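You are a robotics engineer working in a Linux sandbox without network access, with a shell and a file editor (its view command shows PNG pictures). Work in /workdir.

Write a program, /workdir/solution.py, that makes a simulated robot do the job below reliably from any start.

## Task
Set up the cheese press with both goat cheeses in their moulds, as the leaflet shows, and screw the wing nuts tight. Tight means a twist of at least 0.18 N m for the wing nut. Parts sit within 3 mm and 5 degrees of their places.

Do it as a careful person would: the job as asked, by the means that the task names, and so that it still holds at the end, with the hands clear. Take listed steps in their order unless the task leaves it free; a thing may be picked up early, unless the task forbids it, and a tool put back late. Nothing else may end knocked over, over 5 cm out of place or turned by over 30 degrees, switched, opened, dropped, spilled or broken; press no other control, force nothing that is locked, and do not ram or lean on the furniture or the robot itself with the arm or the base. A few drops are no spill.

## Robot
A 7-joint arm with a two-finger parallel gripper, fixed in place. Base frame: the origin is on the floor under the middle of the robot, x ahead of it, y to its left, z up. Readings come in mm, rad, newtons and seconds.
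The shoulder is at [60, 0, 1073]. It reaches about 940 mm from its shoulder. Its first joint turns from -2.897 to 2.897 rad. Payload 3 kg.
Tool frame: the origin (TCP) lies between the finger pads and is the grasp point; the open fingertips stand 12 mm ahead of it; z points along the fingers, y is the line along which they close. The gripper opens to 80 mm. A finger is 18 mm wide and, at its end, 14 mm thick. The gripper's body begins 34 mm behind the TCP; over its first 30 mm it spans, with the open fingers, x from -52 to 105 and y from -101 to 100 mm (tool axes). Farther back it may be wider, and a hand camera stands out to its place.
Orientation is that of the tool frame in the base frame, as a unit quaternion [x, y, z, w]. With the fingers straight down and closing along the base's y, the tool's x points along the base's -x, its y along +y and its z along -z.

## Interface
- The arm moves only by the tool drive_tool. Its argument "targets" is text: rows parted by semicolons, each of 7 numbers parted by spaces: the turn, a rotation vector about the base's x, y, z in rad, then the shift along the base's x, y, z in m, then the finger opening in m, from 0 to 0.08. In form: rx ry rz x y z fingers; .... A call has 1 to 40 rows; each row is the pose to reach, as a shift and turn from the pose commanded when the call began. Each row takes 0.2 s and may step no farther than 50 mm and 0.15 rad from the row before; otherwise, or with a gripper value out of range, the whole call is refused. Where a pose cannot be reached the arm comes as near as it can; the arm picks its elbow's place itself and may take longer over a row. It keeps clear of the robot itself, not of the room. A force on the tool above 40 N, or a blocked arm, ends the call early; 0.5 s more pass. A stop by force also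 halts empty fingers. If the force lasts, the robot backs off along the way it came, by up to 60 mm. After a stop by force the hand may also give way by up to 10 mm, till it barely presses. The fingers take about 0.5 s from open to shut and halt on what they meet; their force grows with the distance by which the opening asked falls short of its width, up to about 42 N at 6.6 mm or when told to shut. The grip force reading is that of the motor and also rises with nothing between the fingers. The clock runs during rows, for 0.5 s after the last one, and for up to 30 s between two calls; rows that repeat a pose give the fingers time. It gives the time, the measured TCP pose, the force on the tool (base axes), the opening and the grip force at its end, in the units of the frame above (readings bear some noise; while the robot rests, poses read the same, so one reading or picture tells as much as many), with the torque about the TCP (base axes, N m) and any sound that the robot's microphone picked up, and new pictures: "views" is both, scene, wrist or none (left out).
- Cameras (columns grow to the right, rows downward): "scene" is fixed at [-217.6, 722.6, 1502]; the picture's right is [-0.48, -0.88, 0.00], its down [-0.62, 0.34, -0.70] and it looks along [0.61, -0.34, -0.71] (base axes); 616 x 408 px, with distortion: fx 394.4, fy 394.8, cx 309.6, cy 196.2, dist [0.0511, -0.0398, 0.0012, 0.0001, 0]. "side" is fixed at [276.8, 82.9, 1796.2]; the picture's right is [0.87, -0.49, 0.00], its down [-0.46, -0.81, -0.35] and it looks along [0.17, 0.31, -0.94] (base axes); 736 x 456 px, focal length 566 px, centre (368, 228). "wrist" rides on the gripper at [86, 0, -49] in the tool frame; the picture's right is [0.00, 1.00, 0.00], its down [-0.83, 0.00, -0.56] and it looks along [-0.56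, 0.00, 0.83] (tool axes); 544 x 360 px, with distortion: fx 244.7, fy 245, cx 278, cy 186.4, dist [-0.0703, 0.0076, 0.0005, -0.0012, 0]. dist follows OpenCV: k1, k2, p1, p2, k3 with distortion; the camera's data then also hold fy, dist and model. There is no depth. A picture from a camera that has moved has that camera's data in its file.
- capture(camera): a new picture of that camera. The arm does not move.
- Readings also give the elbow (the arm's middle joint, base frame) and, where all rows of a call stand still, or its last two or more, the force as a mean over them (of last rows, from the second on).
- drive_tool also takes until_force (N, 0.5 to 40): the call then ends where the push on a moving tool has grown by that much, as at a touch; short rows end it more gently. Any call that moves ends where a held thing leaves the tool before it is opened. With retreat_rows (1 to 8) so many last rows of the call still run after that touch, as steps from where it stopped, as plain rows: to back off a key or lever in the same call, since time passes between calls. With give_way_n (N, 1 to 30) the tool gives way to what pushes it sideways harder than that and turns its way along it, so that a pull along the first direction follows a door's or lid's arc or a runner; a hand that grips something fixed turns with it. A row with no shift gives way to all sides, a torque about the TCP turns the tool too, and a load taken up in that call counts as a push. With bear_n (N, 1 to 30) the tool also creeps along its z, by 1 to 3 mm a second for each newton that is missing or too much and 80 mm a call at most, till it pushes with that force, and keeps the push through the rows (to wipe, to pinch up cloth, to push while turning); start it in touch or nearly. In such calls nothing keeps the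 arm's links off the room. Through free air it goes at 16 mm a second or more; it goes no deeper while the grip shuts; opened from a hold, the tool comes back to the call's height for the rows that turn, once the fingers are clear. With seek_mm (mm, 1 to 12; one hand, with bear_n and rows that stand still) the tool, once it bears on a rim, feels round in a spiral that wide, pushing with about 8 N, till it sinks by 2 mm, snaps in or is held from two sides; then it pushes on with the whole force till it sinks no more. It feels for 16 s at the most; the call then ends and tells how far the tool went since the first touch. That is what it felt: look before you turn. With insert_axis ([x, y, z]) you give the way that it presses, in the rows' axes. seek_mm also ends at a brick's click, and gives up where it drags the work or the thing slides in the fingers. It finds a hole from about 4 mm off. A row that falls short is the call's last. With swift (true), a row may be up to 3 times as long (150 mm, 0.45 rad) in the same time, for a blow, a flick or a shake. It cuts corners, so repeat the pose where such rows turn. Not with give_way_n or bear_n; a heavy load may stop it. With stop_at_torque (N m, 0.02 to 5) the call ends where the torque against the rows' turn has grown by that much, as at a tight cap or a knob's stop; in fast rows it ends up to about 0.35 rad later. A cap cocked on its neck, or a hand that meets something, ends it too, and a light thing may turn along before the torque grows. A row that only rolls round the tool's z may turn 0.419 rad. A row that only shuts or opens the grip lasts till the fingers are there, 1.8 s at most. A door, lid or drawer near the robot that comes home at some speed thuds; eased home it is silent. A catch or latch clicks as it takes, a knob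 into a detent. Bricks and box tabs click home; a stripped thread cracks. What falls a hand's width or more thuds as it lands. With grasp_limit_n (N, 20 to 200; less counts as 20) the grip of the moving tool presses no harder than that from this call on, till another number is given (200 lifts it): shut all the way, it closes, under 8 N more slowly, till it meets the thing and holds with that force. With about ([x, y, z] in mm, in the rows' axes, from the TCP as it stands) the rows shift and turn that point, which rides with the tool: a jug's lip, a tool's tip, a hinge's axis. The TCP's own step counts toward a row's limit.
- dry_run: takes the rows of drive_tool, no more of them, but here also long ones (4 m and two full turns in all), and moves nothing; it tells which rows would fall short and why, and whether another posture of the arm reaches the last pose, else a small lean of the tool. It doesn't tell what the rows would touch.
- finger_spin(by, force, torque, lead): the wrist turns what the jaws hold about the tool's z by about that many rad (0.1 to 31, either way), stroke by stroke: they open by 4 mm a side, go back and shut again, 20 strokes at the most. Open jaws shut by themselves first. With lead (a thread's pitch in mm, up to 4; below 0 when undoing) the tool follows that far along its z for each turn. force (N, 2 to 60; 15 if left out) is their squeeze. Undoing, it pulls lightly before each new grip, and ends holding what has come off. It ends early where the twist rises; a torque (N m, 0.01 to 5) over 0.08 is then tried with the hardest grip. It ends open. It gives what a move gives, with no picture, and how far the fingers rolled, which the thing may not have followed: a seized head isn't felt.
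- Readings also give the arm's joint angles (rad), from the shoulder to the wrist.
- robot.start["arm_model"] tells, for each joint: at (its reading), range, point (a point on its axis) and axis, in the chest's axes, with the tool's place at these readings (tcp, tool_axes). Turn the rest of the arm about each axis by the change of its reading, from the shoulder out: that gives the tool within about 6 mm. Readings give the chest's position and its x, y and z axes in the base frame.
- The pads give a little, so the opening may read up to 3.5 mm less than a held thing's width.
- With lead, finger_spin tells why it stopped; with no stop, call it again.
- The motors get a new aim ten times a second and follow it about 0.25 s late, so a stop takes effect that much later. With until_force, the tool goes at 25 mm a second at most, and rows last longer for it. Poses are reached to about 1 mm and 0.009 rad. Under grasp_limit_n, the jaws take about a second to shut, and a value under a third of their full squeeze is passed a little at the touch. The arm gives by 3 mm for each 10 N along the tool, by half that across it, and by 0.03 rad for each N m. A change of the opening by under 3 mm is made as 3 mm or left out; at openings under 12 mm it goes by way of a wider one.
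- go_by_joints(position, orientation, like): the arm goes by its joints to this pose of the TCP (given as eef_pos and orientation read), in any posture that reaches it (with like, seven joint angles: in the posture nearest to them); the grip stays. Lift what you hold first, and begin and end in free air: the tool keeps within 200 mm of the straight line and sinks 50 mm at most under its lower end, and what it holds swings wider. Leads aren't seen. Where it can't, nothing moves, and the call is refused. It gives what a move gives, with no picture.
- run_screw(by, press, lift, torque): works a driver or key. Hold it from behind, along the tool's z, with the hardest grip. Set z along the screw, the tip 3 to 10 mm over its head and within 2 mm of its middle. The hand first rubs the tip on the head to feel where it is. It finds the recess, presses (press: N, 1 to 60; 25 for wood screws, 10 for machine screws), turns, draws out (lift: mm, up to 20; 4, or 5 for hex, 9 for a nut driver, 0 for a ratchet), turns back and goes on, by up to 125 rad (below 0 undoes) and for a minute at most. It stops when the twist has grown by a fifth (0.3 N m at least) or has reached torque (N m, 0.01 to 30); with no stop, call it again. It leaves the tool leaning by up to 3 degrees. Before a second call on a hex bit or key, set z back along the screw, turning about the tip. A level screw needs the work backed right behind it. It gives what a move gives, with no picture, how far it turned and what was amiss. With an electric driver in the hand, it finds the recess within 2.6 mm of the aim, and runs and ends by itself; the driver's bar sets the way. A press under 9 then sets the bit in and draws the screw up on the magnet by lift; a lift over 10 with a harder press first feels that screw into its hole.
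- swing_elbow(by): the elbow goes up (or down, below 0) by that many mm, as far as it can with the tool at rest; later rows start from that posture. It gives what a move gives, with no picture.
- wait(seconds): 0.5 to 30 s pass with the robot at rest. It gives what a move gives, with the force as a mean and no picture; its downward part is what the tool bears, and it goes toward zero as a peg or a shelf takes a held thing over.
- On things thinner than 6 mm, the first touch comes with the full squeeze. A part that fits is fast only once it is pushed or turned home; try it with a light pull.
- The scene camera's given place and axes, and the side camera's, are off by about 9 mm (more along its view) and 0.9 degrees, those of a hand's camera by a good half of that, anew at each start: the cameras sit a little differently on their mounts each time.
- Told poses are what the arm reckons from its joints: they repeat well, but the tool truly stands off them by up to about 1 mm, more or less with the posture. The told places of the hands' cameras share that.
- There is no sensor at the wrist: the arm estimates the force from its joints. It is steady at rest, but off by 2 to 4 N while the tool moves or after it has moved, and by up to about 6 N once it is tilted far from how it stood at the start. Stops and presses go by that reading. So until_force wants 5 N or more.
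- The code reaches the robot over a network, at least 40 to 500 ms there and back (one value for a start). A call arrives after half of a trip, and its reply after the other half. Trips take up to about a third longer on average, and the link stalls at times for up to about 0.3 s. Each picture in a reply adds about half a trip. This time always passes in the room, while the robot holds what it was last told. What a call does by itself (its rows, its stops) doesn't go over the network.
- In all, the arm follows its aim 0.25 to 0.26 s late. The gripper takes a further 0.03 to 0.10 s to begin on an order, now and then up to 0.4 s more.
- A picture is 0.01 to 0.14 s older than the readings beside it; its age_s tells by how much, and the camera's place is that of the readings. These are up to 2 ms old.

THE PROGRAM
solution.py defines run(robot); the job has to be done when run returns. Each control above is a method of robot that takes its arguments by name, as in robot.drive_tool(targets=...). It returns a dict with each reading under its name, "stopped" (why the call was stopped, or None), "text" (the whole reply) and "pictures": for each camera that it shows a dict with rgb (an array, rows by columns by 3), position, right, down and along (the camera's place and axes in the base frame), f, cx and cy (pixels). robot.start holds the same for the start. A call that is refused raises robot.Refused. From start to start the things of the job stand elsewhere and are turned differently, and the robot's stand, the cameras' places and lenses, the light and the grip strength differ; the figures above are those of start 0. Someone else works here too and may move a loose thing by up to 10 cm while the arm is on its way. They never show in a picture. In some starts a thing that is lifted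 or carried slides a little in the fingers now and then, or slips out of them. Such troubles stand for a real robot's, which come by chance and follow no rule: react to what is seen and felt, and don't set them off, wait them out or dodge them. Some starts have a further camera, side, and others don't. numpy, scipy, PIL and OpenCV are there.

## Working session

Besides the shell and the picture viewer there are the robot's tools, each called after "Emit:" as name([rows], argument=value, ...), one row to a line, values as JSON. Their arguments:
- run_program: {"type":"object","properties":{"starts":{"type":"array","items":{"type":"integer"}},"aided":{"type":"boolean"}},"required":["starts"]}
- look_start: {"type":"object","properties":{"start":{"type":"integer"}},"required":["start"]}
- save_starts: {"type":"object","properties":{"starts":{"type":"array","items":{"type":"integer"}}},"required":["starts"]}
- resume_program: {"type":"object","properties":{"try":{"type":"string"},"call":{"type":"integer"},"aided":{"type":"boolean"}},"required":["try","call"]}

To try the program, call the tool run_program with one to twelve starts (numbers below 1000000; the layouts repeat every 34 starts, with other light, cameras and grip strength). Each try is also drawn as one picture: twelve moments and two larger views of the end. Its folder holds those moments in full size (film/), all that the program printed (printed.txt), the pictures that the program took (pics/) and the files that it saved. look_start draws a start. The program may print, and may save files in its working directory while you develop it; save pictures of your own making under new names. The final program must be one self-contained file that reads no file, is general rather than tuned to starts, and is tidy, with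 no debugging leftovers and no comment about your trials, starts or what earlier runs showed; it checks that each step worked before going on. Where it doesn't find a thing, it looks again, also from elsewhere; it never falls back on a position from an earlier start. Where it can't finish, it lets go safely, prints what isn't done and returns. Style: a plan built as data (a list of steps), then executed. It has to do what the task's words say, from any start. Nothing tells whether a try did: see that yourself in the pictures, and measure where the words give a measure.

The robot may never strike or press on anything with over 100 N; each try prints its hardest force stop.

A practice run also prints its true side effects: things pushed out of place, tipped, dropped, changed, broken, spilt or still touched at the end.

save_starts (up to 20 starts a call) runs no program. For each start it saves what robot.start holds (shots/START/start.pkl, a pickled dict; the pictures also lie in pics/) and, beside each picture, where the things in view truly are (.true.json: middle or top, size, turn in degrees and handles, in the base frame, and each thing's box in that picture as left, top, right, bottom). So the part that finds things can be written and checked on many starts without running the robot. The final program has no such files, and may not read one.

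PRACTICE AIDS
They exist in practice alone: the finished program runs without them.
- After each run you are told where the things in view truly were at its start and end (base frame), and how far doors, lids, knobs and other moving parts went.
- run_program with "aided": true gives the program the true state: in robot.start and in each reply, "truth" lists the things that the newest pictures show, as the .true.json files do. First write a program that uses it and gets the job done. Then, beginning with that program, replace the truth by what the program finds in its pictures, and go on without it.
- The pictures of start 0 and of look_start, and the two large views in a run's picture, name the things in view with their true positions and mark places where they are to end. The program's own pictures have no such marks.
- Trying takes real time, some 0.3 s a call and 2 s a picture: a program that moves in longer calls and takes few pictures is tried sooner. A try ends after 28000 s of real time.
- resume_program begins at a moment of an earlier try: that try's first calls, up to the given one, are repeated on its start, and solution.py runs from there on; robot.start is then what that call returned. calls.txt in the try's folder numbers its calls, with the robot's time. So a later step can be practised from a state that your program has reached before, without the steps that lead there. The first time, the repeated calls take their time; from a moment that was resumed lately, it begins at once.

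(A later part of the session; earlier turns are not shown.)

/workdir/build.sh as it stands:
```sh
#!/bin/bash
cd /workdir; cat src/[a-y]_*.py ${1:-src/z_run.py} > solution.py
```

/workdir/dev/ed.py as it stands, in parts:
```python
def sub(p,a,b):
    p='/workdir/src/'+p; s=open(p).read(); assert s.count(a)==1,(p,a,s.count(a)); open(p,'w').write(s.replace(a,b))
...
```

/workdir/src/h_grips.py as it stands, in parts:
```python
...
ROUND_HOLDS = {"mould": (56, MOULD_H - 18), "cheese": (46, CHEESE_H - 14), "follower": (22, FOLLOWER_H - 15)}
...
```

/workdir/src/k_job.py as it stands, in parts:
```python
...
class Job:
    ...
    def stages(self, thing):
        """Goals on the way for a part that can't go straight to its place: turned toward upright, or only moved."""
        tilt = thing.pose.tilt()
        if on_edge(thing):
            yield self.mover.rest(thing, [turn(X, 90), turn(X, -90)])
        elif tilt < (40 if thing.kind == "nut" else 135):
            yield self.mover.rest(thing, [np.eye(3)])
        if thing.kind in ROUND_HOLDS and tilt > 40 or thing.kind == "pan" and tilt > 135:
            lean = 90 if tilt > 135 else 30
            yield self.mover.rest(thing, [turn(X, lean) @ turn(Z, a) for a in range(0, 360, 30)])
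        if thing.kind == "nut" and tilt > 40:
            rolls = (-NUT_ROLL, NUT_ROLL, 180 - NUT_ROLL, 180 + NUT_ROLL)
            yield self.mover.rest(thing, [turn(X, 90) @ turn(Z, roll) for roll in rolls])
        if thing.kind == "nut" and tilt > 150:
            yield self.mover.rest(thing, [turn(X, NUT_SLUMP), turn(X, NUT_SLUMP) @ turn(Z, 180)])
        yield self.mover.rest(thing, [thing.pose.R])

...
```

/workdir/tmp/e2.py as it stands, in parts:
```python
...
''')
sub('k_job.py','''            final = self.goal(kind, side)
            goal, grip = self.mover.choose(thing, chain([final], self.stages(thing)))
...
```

```bash
cd /workdir && python3 - <<'E'
import sys; sys.path.insert(0,'dev')
from ed import *
sub('k_job.py','''        if thing.kind in ROUND_HOLDS and tilt > 40 or thing.kind == "pan" and tilt > 135:
            lean = 90 if tilt > 135 else 30
''','''        if thing.kind != "nut" and tilt > (40 if thing.kind in ROUND_HOLDS else 135):
            lean = 90 if tilt > 135 else 30
''')
E
./mkrest.sh; (for k in follower mould cheese; do python3 tmp/m5.py 77 $k 14 > tmp/cov_$k.txt 2>&1 & done; wait); for k in follower mould cheese; do echo $k; grep -c final tmp/cov_$k.txt; grep -v final tmp/cov_$k.txt; done; cat src/a_geom.py src/b_view.py
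```

```text
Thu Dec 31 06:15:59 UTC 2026
follower
14
mould
14
cheese
14
"""Sets up the cheese press: pan, two moulds, two cheeses, two followers and the bar, then two wing nuts, screwed tight.

Things are found by fitting their shapes to the edges in the hand camera's pictures. Lengths are in mm, angles in
degrees unless they are the arm's joints. The steps of the job are listed in PLAN, at the end.
"""
from collections import Counter
from itertools import chain, product

import cv2
import numpy as np
from scipy import ndimage
from scipy.spatial import ConvexHull
from scipy.spatial.transform import Rotation

X, Y, Z = np.eye(3)


# ---------------------------------------------------------------- poses

def unit(v):
    return v / np.maximum(np.linalg.norm(v, axis=-1, keepdims=True), 1e-9)


def turn(axis, degrees):
    return cv2.Rodrigues(unit(np.asarray(axis, float)) * np.radians(degrees))[0]


def angle(a, b):
    return np.degrees(np.arccos(np.clip(unit(a) @ unit(b), -1, 1)))


def heading(v):
    return np.degrees(np.arctan2(v[1], v[0]))


def shortest_turn(a, b):
    return turn(np.cross(a, b), angle(a, b))


class Pose:
    """A rigid placement: axes R (as columns) and origin p in mm."""

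    def __init__(self, R=np.eye(3), p=(0, 0, 0)):
        self.R, self.p = np.array(R, float), np.array(p, float)

    def __matmul__(self, other):
        return Pose(self.R @ other.R, self(other.p))

    def __call__(self, points):
        return np.asarray(points, float) @ self.R.T + self.p

    def inv(self):
        return Pose(self.R.T, -self.R.T @ self.p)

    def shifted(self, by):
        return Pose(self.R, self.p + by)

    def nudged(self, step):
        """Turned about its origin by step[:3] and shifted by step[3:], in the outer axes."""
        return Pose(Rotation.from_rotvec(step[:3]).as_matrix() @ self.R, self.p + step[3:])

    def step_to(self, other):
        return np.r_[Rotation.from_matrix(other.R @ self.R.T).as_rotvec(), other.p - self.p]

    def tilt(self):
        return angle(self.R[:, 2], Z)


# ---------------------------------------------------------------- solids

class Convex:
    """The convex hull of some points, as face planes and edges."""

    def __init__(self, points):
        self.corners = np.asarray(points, float)
        hull = ConvexHull(self.corners)
        self.planes = np.unique(hull.equations.round(5), axis=0)
        normals = hull.equations[:, :3]
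        self.edges = [(*self.corners[np.delete(hull.simplices[i], k)], normals[i], normals[j])
                      for i, near in enumerate(hull.neighbors) for k, j in enumerate(near)
                      if i < j and normals[i] @ normals[j] < 0.9999]

    def span(self, points, eye, grow):
        """Where the rays from the points (0) to the eye (1) enter and leave the hull."""
        start = points @ self.planes[:, :3].T + (self.planes[:, 3] - grow)
        rate = self.planes[:, :3] @ eye + (self.planes[:, 3] - grow) - start
        at = -start / np.where(np.abs(rate) < 1e-9, 1e-9, rate)
        return np.where(rate < 0, at, 0).max(1).clip(0), np.where(rate >= 0, at, 1).min(1).clip(None, 1)

    def distance(self, points):
        return (points @ self.planes[:, :3].T + self.planes[:, 3]).max(-1)


def lathe(profile, at=(0, 0), sides=36):
    a = np.arange(sides) * 2 * np.pi / sides
    even = 2 / (1 + np.cos(np.pi / sides))
    return Convex([(at[0] + r * even * c, at[1] + r * even * s, z)
                   for r, z in profile for c, s in zip(np.cos(a), np.sin(a))])


def cylinder(radius, z0, z1, at=(0, 0), sides=36):
    return lathe([(radius, z0), (radius, z1)], at, sides)


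def box(xs, ys, zs):
    return Convex([(x, y, z) for x in xs for y in ys for z in zs])


def slab(length, width, z0, z1, corner=0.0):
    arc = np.radians([0, 30, 60, 90])
    return Convex([(sx * (length / 2 - corner + corner * np.cos(a)), sy * (width / 2 - corner + corner * np.sin(a)), z)
                   for sx in (-1, 1) for sy in (-1, 1) for a in arc for z in (z0, z1)])


class Shape:
    """A union of solids, each a convex body followed by the hollows cut from it."""

    def __init__(self, solids, spacing):
        self.solids = solids
        rows = []
        for owner, solid in enumerate(solids):
            for piece in solid:
                for a, b, n1, n2 in piece.edges:
                    count = max(1, round(np.linalg.norm(b - a) / spacing))
                    step, inner = (b - a) / count, piece is not solid[0]
                    rows += [np.r_[a + step * (i + 0.5), step, n1, n2, inner, owner] for i in range(count)]
        rows = np.array(rows)
        self.points, self.tangents, self.n1, self.n2 = np.split(rows[:, :12], 4, axis=1)
        self.inner, self.owner = rows[:, 12] > 0, rows[:, 13]
        self.sharp = (self.n1 * self.n2).sum(1) < 0.5
        self.corners = np.vstack([solid[0].corners for solid in solids])
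        self.centre = (self.corners.min(0) + self.corners.max(0)) / 2
        self.radius = np.linalg.norm(self.corners - self.centre, axis=1).max()
        cloud = np.random.default_rng(0).uniform(self.corners.min(0), self.corners.max(0), (3000, 3))
        self.core = cloud[self.distance(cloud) < -1][:80]
        self.skin = self.points[~self.inner]

    def distance(self, points, hollow=False):
        """About how far the points lie outside the shape, taken as solid or with its hollows."""
        return np.min([np.max([body.distance(points)] + [-h.distance(points) for h in hollows if hollow], axis=0)
                       for body, *hollows in self.solids], axis=0)

    def hides(self, points, eye, slack=0.25):
        hidden = np.zeros(len(points), bool)
        for body, *hollows in self.solids:
            enter, leave = body.span(points, eye, -slack)
            hit = leave > enter
            for hollow in hollows:
                h_enter, h_leave = hollow.span(points, eye, slack)
                hit &= (h_enter > enter) | (h_leave < leave)
            hidden |= hit
        return hidden

    def contour(self, eye):
        """The indices of the edge points that show from the eye, and which of them lie on an outline."""
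        sight = eye - self.points
        front1, front2 = (sight * self.n1).sum(1) > 0, (sight * self.n2).sum(1) > 0
        outline = (front1 != front2) & ~self.inner
        index = np.flatnonzero(outline | (self.sharp & (front1 | self.inner)))
        index = index[~self.hides(self.points[index], eye)]
        return index, outline[index]


# ---------------------------------------------------------------- pictures

NOMINAL_MOUNT = Pose(np.c_[Y, unit(np.array([-0.8269, 0, -0.5623])), unit(np.array([-0.5623, 0, 0.8269]))],
                     (86.0, 0.0, -48.8))
TINT_AXES = np.array([[1, 0, -1], [0.56, -1, 0.44], [0, 1, 0]], np.float32)   # warmth, lack of green, lightness


class Thing:
    """A shape at a pose; quality tells how well the pictures last bore it out, and is 0 once it has gone astray."""
    DOUBTFUL = 0.5

    def __init__(self, kind, pose):
        self.kind, self.shape, self.pose = kind, KINDS[kind].shape, pose
        self.quality = 0.0

    def centre(self):
        return self.pose(self.shape.centre)

    def sure(self):
        return self.quality > self.DOUBTFUL

    def reversed(self):
        """Its pose if it were turned end over end in its place."""
        return self.pose @ Pose(turn(X, 180), 2 * self.shape.centre)

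    def clashes(self, others):
        """Whether it would take up the room of one of the others. Boards are too thin to tell."""
        return any((other.shape.distance((other.pose.inv() @ self.pose)(self.shape.core)) < -2).mean() > 0.15
                   for other in others if ("board" in other.kind) == ("board" in self.kind))


class Mount:
    """How the hand camera truly sits, relative to where the robot tells it to be."""

    def __init__(self):
        self.error = Pose()


class View:
    """One picture with its camera."""

    def __init__(self, picture, mount, opening):
        axes = Rotation.from_matrix(np.c_[picture["right"], picture["down"], picture["along"]]).as_matrix()
        self.told, self.mount = Pose(axes, picture["position"]), mount
        self.fingers = [Thing("finger", self.tool() @ Pose(turn(Z, a)) @ Pose(p=Y * opening / 2)) for a in (0, 180)]
        self.focal = np.array([picture["f"], picture.get("fy", picture["f"])])
        self.middle = np.array([picture["cx"], picture["cy"]])
        self.dist = np.array(picture.get("dist", np.zeros(5)), float)
        rgb = np.asarray(picture["rgb"], np.float32)
        self.size = np.array(rgb.shape[1::-1])
        mix = np.array([[0.3, 0.5, 0.2], [1.0, -1.0, 0.0], [0.4, 0.4, -0.8]], np.float32)
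        self.shades = cv2.GaussianBlur(rgb @ mix.T, (0, 0), 0.6)
        self.shades /= cv2.GaussianBlur(self.shades[..., 0], (0, 0), 6)[..., None] * 0.7 + 35
        self.tint = np.log(cv2.GaussianBlur(rgb, (0, 0), 0.6) + 10) @ TINT_AXES.T
        self.slopes = [cv2.Scharr(self.shades, cv2.CV_32F, *d, scale=1 / 32) for d in ((1, 0), (0, 1))]

    def pose(self):
        return self.told @ self.mount.error

    def tool(self):
        return self.told @ NOMINAL_MOUNT.inv()

    def project(self, points):
        """Pixels of points in the base frame; those outside the lens's field go far off the picture."""
        q = self.pose().inv()(points)
        a, b = np.moveaxis(q[..., :2] / np.maximum(q[..., 2:], 1e-3), -1, 0)
        k1, k2, p1, p2, k3 = self.dist
        r = a * a + b * b
        near = np.minimum(r, 3.0)
        gain = 1 + near * (k1 + near * (k2 + near * k3))
        uv = np.stack([a * gain + 2 * p1 * a * b + p2 * (r + 2 * a * a),
                       b * gain + 2 * p2 * a * b + p1 * (r + 2 * b * b)], -1) * self.focal + self.middle
        return np.where(r[..., None] < 3.0, uv, -1e4)

    def inside(self, uv, margin=3):
        return ((uv >= margin) & (uv <= self.size - 1 - margin)).all(-1)

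    def unobstructed(self, points, others=()):
        """Which points lie in the picture, behind neither the fingers nor the other things."""
        return self.inside(self.project(points)) & unhidden(points, self.pose().p, self.fingers + list(others))

    def cover(self, things):
        """A picture that is 1 where the fingers or the things are."""
        mask = np.zeros(self.size[::-1], np.uint8)
        for thing in self.fingers + things:
            uv = self.project(thing.pose(thing.shape.points))
            for solid in range(len(thing.shape.solids)):
                spots = uv[(thing.shape.owner == solid) & (uv[:, 0] > -1e3)]
                if len(spots):
                    cv2.fillConvexPoly(mask, cv2.convexHull(spots.round().astype(np.int32)), 1)
        return cv2.dilate(mask, np.ones((3, 3), np.uint8))

    def specks(self, points):
        """How much darker than its surroundings the picture is at each of the points."""
        wide, fine = (cv2.GaussianBlur(self.tint, (0, 0), blur) for blur in (2.5, 0.6))
        return sample(wide - fine, self.project(points))[:, 2]

    def edge_strength(self, uv, normals):
        """How steeply the picture changes along the normals, less its change across them."""
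        gx, gy = (sample(slope, uv) for slope in self.slopes)
        nx, ny = normals[..., :1], normals[..., 1:]
        across, along = ((gx * nx + gy * ny) ** 2).sum(-1), ((gx * ny - gy * nx) ** 2).sum(-1)
        return np.sqrt(np.maximum(across - along, 0))


def unhidden(points, eye, things):
    """Which points show from the eye past the things."""
    free = np.ones(len(points), bool)
    sight = unit(eye - points)
    for thing in things:
        offset = thing.centre() - points
        near = free & (np.linalg.norm(offset - sight * (offset * sight).sum(1, keepdims=True).clip(0), axis=1)
                       < thing.shape.radius + 2)
        if near.any():
            local = thing.pose.inv()
            free[near] = ~thing.shape.hides(local(points[near]), local(eye), -1.5 if thing.kind == "finger" else 0.3)
    return free


def sample(image, uv):
    uv = np.asarray(uv, np.float32)
    flat = np.zeros((-(-(uv.size // 2) // 1024) * 1024 or 1024, 2), np.float32)
    flat[:uv.size // 2] = uv.reshape(-1, 2)
    values = cv2.remap(image, flat.reshape(-1, 1024, 2), None, cv2.INTER_LINEAR, borderMode=cv2.BORDER_REPLICATE)
    return values.reshape((-1,) + image.shape[2:])[:uv.size // 2].reshape(uv.shape[:-1] + image.shape[2:])


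# ---------------------------------------------------------------- fitting shapes to edges

class Contour:
    """The edges of a thing that show in a view."""

    def __init__(self, thing, view, others):
        shape, pose, eye = thing.shape, thing.pose, view.pose().p
        index, outline = shape.contour(pose.inv()(eye))
        keep = view.unobstructed(pose(shape.points[index]), [o for o in others if o is not thing])
        self.thing, self.view, self.points = thing, view, pose(shape.points[index[keep]])
        self.uv = view.project(self.points)
        tangents = view.project(self.points + shape.tangents[index[keep]] @ pose.R.T) - self.uv
        worth = np.where(outline, 1.0, np.where(shape.inner[index], KINDS[thing.kind].hollows, 0.5))
        self.weights = np.linalg.norm(tangents, axis=1).clip(0, 8) * worth[keep]
        self.normals = unit(tangents[:, ::-1] * (1, -1))
        self.scale = view.focal[0] / max(np.linalg.norm(thing.centre() - eye), 90)

    def pixels(self, mm):
        return np.clip(mm * self.scale, 1.5, 16)

    def match(self, reach):
        """For each point, the offset to the likeliest edge within reach (pixels), and that edge's clarity."""
        pitch = 0.5 if reach < 5 else 1.0
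        offsets = np.arange(-np.ceil(reach / pitch) - 1, np.ceil(reach / pitch) + 1.5) * pitch
        normals = self.normals[:, None]
        strength = self.view.edge_strength(self.uv[:, None] + offsets[:, None] * normals, normals)
        left, mid, right = strength[:, :-2], strength[:, 1:-1], strength[:, 2:]
        clarity = mid ** 2 / (mid ** 2 + 0.035 ** 2) * ((mid >= left) & (mid > right))
        best = (clarity * mid ** 0.3 * np.exp(-(offsets[1:-1] / reach) ** 2)).argmax(1)[:, None]
        left, mid, right, clarity = (np.take_along_axis(a, best, 1)[:, 0] for a in (left, mid, right, clarity))
        between = (right - left) / np.maximum(2 * (2 * mid - left - right), 1e-9)
        return offsets[1:-1][best[:, 0]] + between.clip(-0.5, 0.5) * pitch, clarity

    def rates(self):
        """Pixels along the normals per step of the thing's pose, and per step of the camera's mount."""
        camera = self.view.pose()
        q = camera.inv()(self.points)
        push = np.c_[self.normals, -(self.normals * q[:, :2]).sum(1) / q[:, 2]] * self.view.focal[0] / q[:, 2:]
        world = push @ camera.R.T
        return (np.c_[np.cross(self.points - self.thing.pose.p, world), world],
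                -np.c_[np.cross(q, push), push] @ np.kron(np.eye(2), self.view.mount.error.R.T))


def fit(things, views, others=(), reaches=(5, 3, 2, 1.4, 1, 1), hold=0.0, mount=None, level=False):
    """Move the things (and the mount, if given) till their edges lie on those in the views.

    reaches tells how far off, in mm, an edge is sought in each round; hold ties each pose to where it began;
    level keeps each thing's tilt as it is."""
    size = 6 * len(things) + 6
    begun = [thing.pose for thing in things]
    levers = np.concatenate([[(0.6 * t.shape.radius) ** 2] * 3 + [1] * 3 for t in things] + [[1000] * 3 + [1] * 3])
    fixed = [[1, 1, 0, 0, 0, 2] if KINDS[t.kind].flat else [level, level, 0, 0, 0, 0] for t in things]
    ties = levers * np.r_[hold + 1e3 * np.ravel(fixed), np.zeros(6)]
    for reach in reaches:
        rows, misses, weights, scales = [np.zeros((0, size))], [[]], [[]], [[]]
        for i, thing in enumerate(things):
            for contour in contours(thing, views, others):
                miss, clarity = contour.match(contour.pixels(reach))
                row = np.zeros((len(miss), size))
                row[:, 6 * i:6 * i + 6], by_mount = contour.rates()
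                if mount:
                    row[:, -6:] = by_mount
                rows.append(row)
                misses.append(miss)
                weights.append(clarity * contour.weights)
                scales.append(np.full(len(miss), 0.35 * contour.pixels(reach)))
        rows, misses, weights, scales = (np.concatenate(a) for a in (rows, misses, weights, scales))
        pull = ties * np.concatenate([t.pose.step_to(b) for t, b in zip(things, begun)] + [np.zeros(6)])
        step = np.zeros(size)
        for _ in range(4):
            w = weights / (1 + ((misses - rows @ step) / scales) ** 2)
            step = np.linalg.solve(rows.T @ (rows * w[:, None]) + np.diag(ties + levers), rows.T @ (w * misses) + pull)
        for i, thing in enumerate(things):
            thing.pose = thing.pose.nudged(step[6 * i:6 * i + 6])
        if mount:
            mount.error = mount.error.nudged(step[-6:])


def contours(thing, views, others):
    return [c for c in (Contour(thing, view, others) for view in views) if len(c.points)]


def support(thing, views, others=()):
    """The share of the thing's visible edges that the views show, and the length of these edges in mm."""
    found = total = length = 0.0
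    for contour in contours(thing, views, others):
        reach = contour.pixels(1.1)
        miss, clarity = contour.match(reach)
        found += (contour.weights * np.sqrt(clarity) * np.exp(-(miss / (0.87 * reach)) ** 2)).sum()
        total += contour.weights.sum()
        length += contour.weights.sum() / contour.scale
    return found / max(total, 1.0), length
```

```bash
cd /workdir && cat src/e_arm.py src/g_bench.py src/j_screw.py
```

```text
# ---------------------------------------------------------------- the arm

DOWN = np.diag([-1.0, 1.0, -1.0])
OPEN, RELEASE, REACH = 80.0, 9.0, 940.0


class Setback(Exception):
    """A step did not go as it should; the text says what was seen or felt."""


class Kinematics:
    """Works out joint angles for many tool poses at once."""

    def __init__(self, start):
        model = start["arm_model"]
        chest = Pose(np.transpose(start["chest axes"]), start["chest position"])
        self.at, (self.low, self.high) = np.array(model["at"]), np.transpose(model["range"]).astype(float)
        self.low[3] = 0.5   # short of a stretched elbow
        self.points, self.axes = chest(model["point"]), unit(np.array(model["axis"])) @ chest.R.T
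        self.tool = Pose(Rotation.from_quat(start["orientation"]).as_matrix(), start["eef_pos"])
        self.shoulder = self.points[0]

    def chain(self, q):
        R, p = np.tile(np.eye(3), (len(q), 1, 1)), np.zeros((len(q), 3))
        axes, points = [], []
        for axis, point, change in zip(self.axes, self.points, (q - self.at).T):
            axes.append(R @ axis)
            points.append(R @ point + p)
            R = R @ Rotation.from_rotvec(change[:, None] * axis).as_matrix()
            p = points[-1] - R @ point
        return R @ self.tool.R, R @ self.tool.p + p, np.stack(axes, 1), np.stack(points, 1)

    def azimuth(self, p):
        return heading((p - self.shoulder).T)

    def upright_at(self, p, yaw=0.0):
        """Fingers straight down at p, with the camera toward the robot when yaw is 0."""
        return Pose(turn(Z, self.azimuth(np.asarray(p)) + yaw) @ DOWN, p)

    def toward(self, q, goal_R, goal_p, free, damping):
        """How far the tool is off the goals, and the least change of the free joints that brings it nearer."""
        R, p, axes, points = self.chain(q)
        miss = np.c_[(goal_p - p) / 400, Rotation.from_matrix(goal_R @ R.transpose(0, 2, 1)).as_rotvec()]
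        rates = np.concatenate([np.cross(axes, p[:, None] - points) / 400, axes], 2) * np.reshape(free, (-1, 1))
        step = rates @ np.linalg.solve(rates.transpose(0, 2, 1) @ rates + damping * np.eye(6), miss[..., None])
        return np.linalg.norm(miss, axis=1), step[..., 0]

    def slack(self, q):
        return np.minimum(q - self.low, self.high - q).min(-1)

    def solve(self, poses):
        """Joint angles with the elbow up, and how far they stay from their stops (below 0: out of reach)."""
        goal_R, goal_p = np.array([pose.R for pose in poses]), np.array([pose.p for pose in poses])
        q = np.tile([0.0, 0.5, 0.0, 1.8, 0.0, 0.85, 0.0], (len(poses), 1))
        q[:, 0] = np.radians(self.azimuth(goal_p))
        spin, middle = goal_R.transpose(0, 2, 1) @ self.chain(q)[0], (self.low[6] + self.high[6]) / 2
        q[:, 6] -= np.arctan2(spin[:, 1, 0] - spin[:, 0, 1], spin[:, 0, 0] + spin[:, 1, 1])
        for i in range(1, 24):
            error, step = self.toward(q, goal_R, goal_p, np.arange(7) != 2, 0.05 * 0.7 ** i)
            q[:, :6] = (q + step.clip(-0.4, 0.4)).clip(self.low, self.high)[:, :6]
            q[:, 6] = (q[:, 6] + step[:, 6] - middle + np.pi) % (2 * np.pi) + middle - np.pi
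        return q, np.where(error < 0.002, self.slack(q), -error - 0.1)

    def follow(self, joints, poses):
        """The joint angles that the arm goes through along the poses, or None if it meets a stop or has to jump."""
        track, least = [joints[None]], min(self.slack(joints) - 0.01, 0.02)
        for pose in poses:
            q = track[-1]
            for _ in range(2):
                error, step = self.toward(q, pose.R, pose.p, 1, 1e-4)
                q = q + step
            if error[0] > 0.02 or self.slack(q[0]) < least or np.abs(q - track[-1]).max() > 0.6:
                return None
            track.append(q)
        return np.vstack(track[1:])


class Hand:
    """Drives the tool and keeps its latest readings."""

    def __init__(self, robot):
        self.robot, self.arm, self.mount = robot, Kinematics(robot.start), Mount()
        self.opening, self.bias = OPEN, Pose()
        self.read(robot.start)

    def read(self, reply):
        self.reply, self.view = reply, None
        told = Pose(Rotation.from_quat(reply["orientation"]).as_matrix(), reply["eef_pos"])
        self.pose = Pose(self.bias.R @ told.R, told.p + self.bias.p)
        self.width, self.twist = reply["grip_width"], -float(self.pose.R[:, 2] @ reply["moment"])
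        self.joints = np.array(reply["joint angles"])
        if "wrist" in (reply.get("pictures") or {}):
            self.see(reply["pictures"]["wrist"])

    def see(self, picture):
        """The camera's told place is finer than the tool's, so it also corrects the latter."""
        self.view = View(picture, self.mount, self.width)
        seen = self.view.tool()
        self.bias = self.bias.nudged(0.5 * self.pose.step_to(seen))
        self.pose = seen
        return self.view

    def look(self):
        return self.view or self.see(self.robot.capture(camera="wrist")["pictures"]["wrist"])

    def drive(self, poses, openings=None, origin=None, **options):
        """Run through the poses, one a row, and tell why the robot stopped early, if it did.

        origin is the pose last asked for, where a load keeps the tool off it."""
        openings = [self.opening] * len(poses) if openings is None else openings
        for first in range(0, len(poses), 40):
            start = origin if origin and not first else self.pose
            rows = [np.r_[start.step_to(pose) * (1, 1, 1, 1e-3, 1e-3, 1e-3), opening / 1000]
                    for pose, opening in zip(poses[first:first + 40], openings[first:])]
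            targets = ";".join(" ".join(f"{value:.6f}" for value in row) for row in rows)
            extra = {name: value for name, value in options.items() if name != "views" or first + 40 >= len(poses)}
            self.read(self.robot.drive_tool(targets=targets, **extra))
            self.opening = openings[first + len(rows) - 1]
            if self.reply["stopped"]:
                return self.reply["stopped"]
            if np.linalg.norm(self.pose.step_to(poses[first + len(rows) - 1]) * (80, 80, 80, 1, 1, 1)) > 9:
                return "it fell short"
        return None

    def line(self, goal, pace=30.0, settle=1, **options):
        return self.drive(between(self.pose, goal, pace) + [goal] * settle, **options)

    def raise_elbow(self):
        """The elbow wanders sideways as the tool moves about, while all poses are planned with it up."""
        for _ in range(3):
            if min(abs(self.joints[1:3])) > 0.33:
                self.read(self.robot.swing_elbow(by=200))

    def grip(self, opening, rows=2, **options):
        return self.drive([self.pose] * rows, [float(np.clip(opening, 0, OPEN))] * rows, **options)


def between(a, b, pace=30.0, twist=None, ease=False):
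    """Poses along the straight way from a to b; twist is the roll about the tool's z, in degrees."""
    swing = shortest_turn(a.R[:, 2], b.R[:, 2])
    rest = (swing @ a.R).T @ b.R
    roll = heading(rest[:, 0])
    if twist is not None:
        roll += 360 * round((twist - roll) / 360)
    swing = Rotation.from_matrix(swing).as_rotvec()
    count = max(np.linalg.norm(b.p - a.p) / pace, np.hypot(np.linalg.norm(swing), np.radians(roll)) / 0.13, 1)
    speeds = np.ones(int(np.ceil(count)))
    if ease and count > 2:
        speeds = np.r_[0.4, speeds, 0.4]
    return [Pose(Rotation.from_rotvec(swing * t).as_matrix() @ a.R @ turn(Z, roll * t), a.p + (b.p - a.p) * t)
            for t in np.cumsum(speeds) / speeds.sum()]


def divided(poses, pace):
    """The way from the first of the poses through the others, in steps no longer than pace."""
    return [step for a, b in zip(poses, poses[1:]) for step in between(a, b, pace)]


# ---------------------------------------------------------------- what stands where

INVENTORY = {"base": 1, "leaflet": 1, "mould": 2, "cheese": 2, "pan": 1, "follower": 2, "bar": 1, "nut": 2,
             "mould board": 1, "curd board": 1}


class Bench:
    """The things on the table, kept up to date from the hand camera's pictures."""
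    SWEEPS = [([], 0, 0, False), ([(-300, 60), (0, 90), (290, 70)], 70, 10, False),
              ([(-380, 150), (-330, -120), (0, -140), (330, -120), (380, 150)], -30, 10, False), ([], 0, 0, True)]

    def __init__(self, hand):
        self.hand, self.arm, self.palette = hand, hand.arm, Palette()
        self.things, self.views, self.table_z = [], [], TABLE_Z
        self.base = None

    def of_kind(self, kind):
        return [t for t in self.things if t.kind == kind]

    def others(self, thing):
        return [t for t in self.things if t is not thing]

    def relief(self, without=None):
        return Relief(self.others(without), self.table_z)

    def ground(self, p):
        """A level pose on the table under p, turned as the press is."""
        return Pose(turn(Z, heading(self.base.pose.R[:, 0])), (p[0], p[1], self.table_z))

    def go(self, goal, relief=None, load=None, opening=None):
        """Move to the goal and take a picture there."""
        self.hand.opening = self.hand.opening if opening is None else opening
        way = route(self.hand, goal, relief or self.relief(), load)
        if way is None:
            raise Setback("there is no clear way for the hand")
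        stopped = self.hand.drive(way + [goal], views="wrist")
        if stopped:
            raise Setback(f"the hand was stopped on its way ({stopped})")
        self.hand.raise_elbow()
        self.views.append(self.hand.look())
        return self.views[-1]

    def look_at(self, target, distance, relief=None, unlike=(), subject=None, along=(0, 0, 0)):
        """Take a picture of the target from about that far.

        It is best taken from another side than the poses in unlike, with the subject in sight, and along that line."""
        relief = relief or self.relief()
        poses = [viewpoint(self.arm, target, distance * k, yaw, lean) for k in (1, 1.25, 1.6, 2.1)
                 for yaw in range(-80, 190, 20) for lean in (-20, 0, 20, 40)]
        joints, slack, room = relief.postures(self.arm, poses)
        eyes = np.array([pose(NOMINAL_MOUNT.p) for pose in poses]) - target
        costs = np.linalg.norm(eyes, axis=1) / distance * 2 + 0.25 * np.abs(joints - self.hand.joints).max(1)
        costs += 4 * (0.72 - unit(eyes)[:, 2]).clip(0) - 4 * np.abs(unit(eyes) @ along)
        for pose in unlike:
            costs += 6 * (unit(eyes) @ unit(pose(NOMINAL_MOUNT.p) - target) - 0.7).clip(0)
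        clear = (slack > 0.2) & (room >= 18) & (relief.finger_room(poses, OPEN, np.inf) >= 18)
        order = [i for i in np.argsort(costs) if clear[i]]
        if subject:
            points = subject.pose(subject.shape.core)
            shown = {i: unhidden(points, eyes[i] + target, self.others(subject)).mean() for i in order[:40]}
            order = sorted(shown, key=lambda i: costs[i] - 3 * shown[i])
        for i in order[:6]:
            if route(self.hand, poses[i], relief):
                return self.go(poses[i], relief, opening=OPEN)
        raise Setback("there is no place to look from")

    def overlook(self, zones, yaw, lean):
        """Take a picture of each zone from above everything."""
        ceiling = Relief([], self.table_z, LEAFLET_H)
        for zone in sorted(zones, key=lambda z: np.linalg.norm(z - self.hand.pose.p)):
            poses = [viewpoint(self.arm, zone, distance, yaw, lean) for distance in range(300, 640, 10)]
            slack = self.arm.solve(poses)[1]
            high = [pose for pose, s in zip(poses, slack) if pose.p[2] > self.table_z + LEAFLET_H + 42 and s > 0.05]
            relief = self.relief() if self.of_kind("leaflet") else ceiling
            if high and route(self.hand, high[0], relief):
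                self.go(high[0], relief, opening=OPEN)

    def find_base(self):
        ceiling = Relief([], self.table_z, LEAFLET_H)
        self.hand.line(self.hand.pose.shifted(Z * max(1100 - self.hand.pose.p[2], 1)))
        for azimuth, radius in ((15, 430), (-25, 480), (55, 480), (15, 620), (-70, 430), (100, 430)):
            spot = self.arm.shoulder * (1, 1, 0) + turn(Z, azimuth) @ X * radius
            self.go(self.arm.upright_at(spot + Z * 1130), ceiling)
            middle = Pose(turn(Z, azimuth), spot * 1.1 + Z * TABLE_Z)
            for base in Search("base", self.views[-2:], [], self.palette, middle, (380, 560)).find(1):
                away = base.pose.R[:, 1] @ (base.pose.p - self.arm.shoulder) > 0
                base.pose = Pose(turn(Z, heading(base.pose.R[:, 0]) + 180 * (not away)), (*base.pose.p[:2], TABLE_Z))
                return base
        raise Setback("the press's base is nowhere to be seen")

    def survey(self):
        """Find the base, learn on it how the camera sits, and find everything else."""
        self.base = self.find_base()
        self.things = [self.base]
        zones = self.base.pose([(-290, 40, 0), (0, 40, 0), (270, 50, 0)])
        self.overlook(zones, 0, 0)
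        self.overlook(zones, 140, 20)
        fit([self.base], self.views, reaches=(20, 16, 12, 9, 6, 4, 3, 2), mount=self.hand.mount)
        self.palette.adapt(self.base, self.views)
        self.complete(["leaflet"])
        far_views, close = list(self.views), []
        relief = Relief(self.things, self.table_z, LOOSE_HEIGHT if self.of_kind("leaflet") else LEAFLET_H)
        for _ in range(3):
            close.append(self.look_at(self.base.pose(Z * 45), 210, relief, [view.tool() for view in close]))
        fit([self.base], self.views, reaches=(8, 6, 4, 3, 2, 2, 1.5, 1, 1), mount=self.hand.mount)
        self.base.quality = support(self.base, close)[0]
        if not self.base.sure():
            raise Setback("the pictures of the base do not agree with one another")
        self.views = far_views
        self.complete(INVENTORY)

    def missing(self, kind):
        return INVENTORY[kind] - sum(t.sure() for t in self.of_kind(kind))

    def search(self, kinds, middle, reach, wide=False):
        """Search the latest pictures for what is missing or doubtful of these kinds."""
        for kind in filter(self.missing, kinds):
            sure, doubtful = ([t for t in self.things if t.sure() == state] for state in (True, False))
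            search = Search(kind, self.views[-9:], sure, self.palette, self.ground(middle), reach, wide)
            wanted = {other: self.missing(other) for other in INVENTORY}
            self.things = sure + likeliest(search.find(wanted[kind]) + doubtful, wanted)

    def complete(self, kinds):
        """Search the pictures for what is missing of these kinds, and take more of them while anything is."""
        for zones, yaw, lean, wide in self.SWEEPS:
            if any(map(self.missing, kinds)):
                self.overlook([self.base.pose((u, v, 0)) for u, v in zones], yaw, lean)
                self.search(kinds, self.base.pose(Y * 40), (570, 330), wide)

    def refit(self, thing, hold, held):
        """Fit a thing to the pictures, and tell how well the latest bears it out (None: it does not show there)."""
        others = self.others(thing) + list(held)
        if support(thing, self.views[-1:], others)[1] < 2 * thing.shape.radius:
            return None
        trial, before = Thing(thing.kind, thing.pose), thing.pose
        fit([trial], best_views(thing, self.views), others, (3, 2, 1.4, 1, 1), hold)
        share = support(trial, self.views[-1:], others)[0]
        if share > 0.35:
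            for moved in [thing] + [t for t in self.others(thing) if thing is self.base and self.on_base(t)]:
                moved.pose = trial.pose @ before.inv() @ moved.pose
        return share

    def on_base(self, thing):
        return (np.abs(self.base.pose.inv()(thing.centre())[:2]) < (120, 55)).all()

    def review(self, thing, hold=3.0, held=()):
        """Check in the latest picture that the thing is where it was."""
        share = self.refit(thing, hold, held)
        if share is not None and share < 0.4:
            thing.quality = 0.0
            raise Setback(f"the {thing.kind} is not where it was")

    def inspect(self, thing):
        """Look at a thing closely from two sides, and tell whether it is about where it was."""
        self.views = []
        for _ in range(2):
            self.look_at(thing.centre(), 130 + 0.6 * thing.shape.radius, None, [v.tool() for v in self.views], thing)
        if self.on_base(thing):
            self.refit(self.base, 20, ())
        kind, centre = KINDS[thing.kind], thing.centre()
        if kind.sections and (thing.pose.tilt() < 40 or not kind.tumbles):
            likely = leanings(thing.kind, thing.pose)
        else:
            likely = [thing.pose] + attitudes(thing.kind, centre, kind.tumbles)
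        for poses in [likely] + [all_attitudes(thing.kind, centre)] * bool(kind.tumbles):
            found = best_fit(thing.kind, poses, self.views, self.others(thing), self.palette)
            if found.sure():
                swapped = thing.kind == "mould" and found.pose.R[:, 2] @ thing.pose.R[:, 2] < 0
                thing.pose, thing.quality = found.reversed() if swapped else found.pose, found.quality
                empty = all(np.linalg.norm(other.centre() - thing.centre()) > 25 for other in self.of_kind("cheese"))
                if thing.kind == "mould" and empty and not self.find_mouth(thing):
                    self.look_at(thing.centre(), 150, subject=thing, along=thing.pose.R[:, 2])
                    self.find_mouth(thing)
                return True
        return False

    def find_mouth(self, mould):
        """Both ends of a mould have one outline, but drain holes show in the open one. Tell whether an end was seen."""
        disc = [(x, y, MOULD_H) for x, y in product(np.arange(-20, 20.1, 0.8), repeat=2) if np.hypot(x, y) < 20]
        ends = mould.pose, mould.reversed()
        for view, (near, far) in product(self.views, (ends, ends[::-1])):
            facing = angle(view.pose().p - near(Z * MOULD_H), near.R[:, 2]) < 66
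            if facing and view.unobstructed(near(disc), self.others(mould)).all():
                mould.pose = near if view.specks(near(disc)).max() > 0.075 else far
                return True
        return False

    def refind(self, thing):
        """Look for a thing that is not where it was: nearby first, then everywhere."""
        print(f"Looking for the {thing.kind} again.")
        self.things, self.views = self.others(thing), []
        twins = [t for t in self.of_kind(thing.kind) if t.sure()]
        try:
            relief = Relief(self.things, self.table_z, LOOSE_HEIGHT)
            for _ in range(3):
                self.look_at(thing.centre(), 270, relief, [view.tool() for view in self.views])
            for wide in (False, True):
                self.search([thing.kind], thing.centre(), [150 + thing.shape.radius] * 2, wide)
            self.complete([thing.kind])
        finally:
            found = [t for t in self.of_kind(thing.kind) if t.quality and t not in twins][:1]
            self.things = [t for t in self.things if t not in found] + [thing]
        if not found or np.hypot(*(found[0].centre() - self.arm.shoulder)[:2]) > REACH:
            raise Setback(f"the {thing.kind} is nowhere to be seen within reach")
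        thing.pose = found[0].pose

    def locate(self, thing):
        """Bring a thing's pose up to date, wherever it has got to."""
        known, last, thing.quality = thing.quality, thing.pose, 0.0
        if not (known and self.inspect(thing)):
            self.refind(thing)
            if not self.inspect(thing):
                thing.pose = last
                raise Setback(f"what looked like the {thing.kind} is not it")

    def clearings(self, thing, relief):
        """Level spots beside and before the press, those near the thing and within easy reach first."""
        spots = self.base.pose([(x, y, 0) for x in range(-360, 361, 30) for y in range(-90, 91, 30)])
        disc = [turn(Z, bearing) @ X * radius for radius in range(0, 49, 8) for bearing in range(0, 360, 15)]
        heights = relief.heights(spots[:, None] + disc)
        spots[:, 2] = heights[..., 0].mean(1)
        level = heights[..., 3].max(1) - heights[..., 0].min(1) < 2.5
        spots = spots[level & (spots[:, 2] < self.table_z + BOARD_H + 3)]
        hands = [[self.arm.upright_at(spot + Z * 16, yaw) for spot in spots] for yaw in (0, 90)]
        cramped = sum(relief.postures(self.arm, poses)[2] < 9 for poses in hands if poses)
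        reach = np.linalg.norm((spots - self.arm.shoulder)[:, :2], axis=1)
        way = np.linalg.norm(spots - thing.pose.p, axis=1)
        return spots[np.argsort(way + 3 * (np.abs(reach - 560) - 120).clip(0) + 400 * cramped)]


# ---------------------------------------------------------------- turning the nuts

class Screwer:
    """Turns a nut on its rod in strokes of half a turn, holding its boss from above."""
    WOUND_BACK, CLEAR_OF_WINGS, BOSS, OVER_FOOT = 135.0, 56.0, 18.5, 15.2
    TIGHT = 0.42    # N m: enough over the 0.18 asked for to outweigh the noise of the arm's readings

    def __init__(self, bench):
        self.bench, self.hand = bench, bench.hand
        self.start = self.at = self.aim = None
        self.idle_twists = []

    def pose(self, at):
        """The tool's pose so many degrees into a stroke, following the thread."""
        return Pose(self.start.R @ turn(Z, at), self.start.p - Z * THREAD_PITCH * at / 360)

    def roll(self, to, pace):
        return [self.pose(at) for at in np.linspace(self.at, to, int(np.ceil(abs(to - self.at) / pace)) + 1)[1:]]

    def move(self, poses, openings=None, **options):
        stopped = self.hand.drive(poses, openings, self.aim, **options)
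        self.aim = self.hand.pose if stopped else poses[-1]
        return stopped

    def seize(self, nut):
        hand = self.hand
        self.start = hand.arm.upright_at(nut.pose(Z * self.OVER_FOOT), self.WOUND_BACK)
        self.at = (heading(self.start.R[:, 0]) - heading(nut.pose.R[:, 0]) + 20) % 180 - 20
        self.start.p[2] += THREAD_PITCH * self.at / 360
        self.aim = self.pose(self.at)
        self.bench.go(self.aim.shifted(Z * 36), opening=self.CLEAR_OF_WINGS)
        self.bench.review(nut)
        self.bench.views = []
        self.start.p[:2] = nut.pose(Z * 9)[:2]
        self.aim = self.pose(self.at)
        if hand.line(self.aim, 10, until_force=8):
            raise Setback("the fingers met something on their way down to the nut")
        self.close()

    def close(self):
        self.idle_twists.append(self.hand.twist)
        self.hand.grip(0, grasp_limit_n=200)
        if abs(self.hand.width - self.BOSS) > 2.5:
            raise Setback(f"the fingers closed to {self.hand.width:.0f} mm, not on the nut's boss")

    def wind_back(self):
        self.start, self.at = self.start.shifted(-Z * THREAD_PITCH / 2), self.at - 180
        back = [Pose(self.start.R @ turn(Z, at), self.pose(self.at).p) for at in self.at + np.arange(7, -1, -1) * 22.5]
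        rows = [self.aim] + back + back[-1:]
        if self.move(rows, [self.CLEAR_OF_WINGS] * len(rows)):
            raise Setback("the hand could not turn back around the nut")
        self.close()

    def turn(self, degrees, pace, twist):
        """Turn on by that much, at so many degrees a row; tell whether the twist grew by that much first."""
        while degrees > 0.5:
            if self.at > 179:
                self.wind_back()
            to = min(self.at + degrees, 180)
            rows = self.roll(to, pace)[:39]
            stopped = self.move(rows + rows[-1:], stop_at_torque=twist)
            reached = (heading((self.start.R.T @ self.aim.R)[:, 0]) + 90) % 360 - 90
            degrees, self.at = degrees - (reached - self.at), reached
            if stopped and "torque" not in stopped:
                raise Setback(f"the nut could not be turned ({stopped})")
            if stopped:
                return True
        return False

    def tighten(self):
        """Turn on in ever smaller steps till three of them in a row have taken the twist of a tight nut."""
        twists, turned = [0.0] * 3, 0
        while np.mean(twists[-3:]) < self.TIGHT or min(twists[-3:]) < self.TIGHT / 2:
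            if turned > 1440:
                raise Setback("the nut turns without getting tight")
            step = np.interp(max(twists[-2:]), (0.12, 0.2, self.TIGHT), (60, 24, 8))
            stopped = self.turn(step, 6, 0.7)
            twists.append(self.TIGHT if stopped else self.hand.twist - np.median(self.idle_twists))
            turned += step
        return np.mean(twists[-3:])

    def release(self, nut):
        """Let go, and note that the nut has come along with the fingers."""
        nut.pose = Pose(turn(Z, heading(self.aim.R[:, 0])), self.aim.p - Z * self.OVER_FOOT)
        self.move([self.aim] * 2, [self.CLEAR_OF_WINGS] * 2)
        self.hand.line(self.hand.pose.shifted(Z * 40), 12)
```

```bash
cd /workdir && ./build.sh && awk 'length>120' solution.py | wc -l && grep -nE "open\(|truth|pickle|\.save|imwrite|start [0-9]|trial[s ]|TODO|debug" solution.py; python3 -m pyflakes solution.py 2>&1 | head; (cd tmp && python3 -c "import sys; sys.path.insert(0,'..'); import solution; print(len(solution.PLAN))"); cp solution.py tmp/solution_051.py; rm -rf tmp/src_051; cp -r src tmp/src_051; md5sum solution.py
```

```text
0
639:    trials = [Thing(kind, pose) for pose in poses]
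640:    views = best_views(trials[0], views)
642:        for thing in trials:
645:        trials = sorted(trials, key=lambda thing: -thing.quality)[:keep]
646:    best = trials[0]
1495:                trial = Thing(thing.kind, slid @ expected)
python3.13: No module named pyflakes
18
0c2a4d21f3e143b08623bc404db39784  solution.py
```

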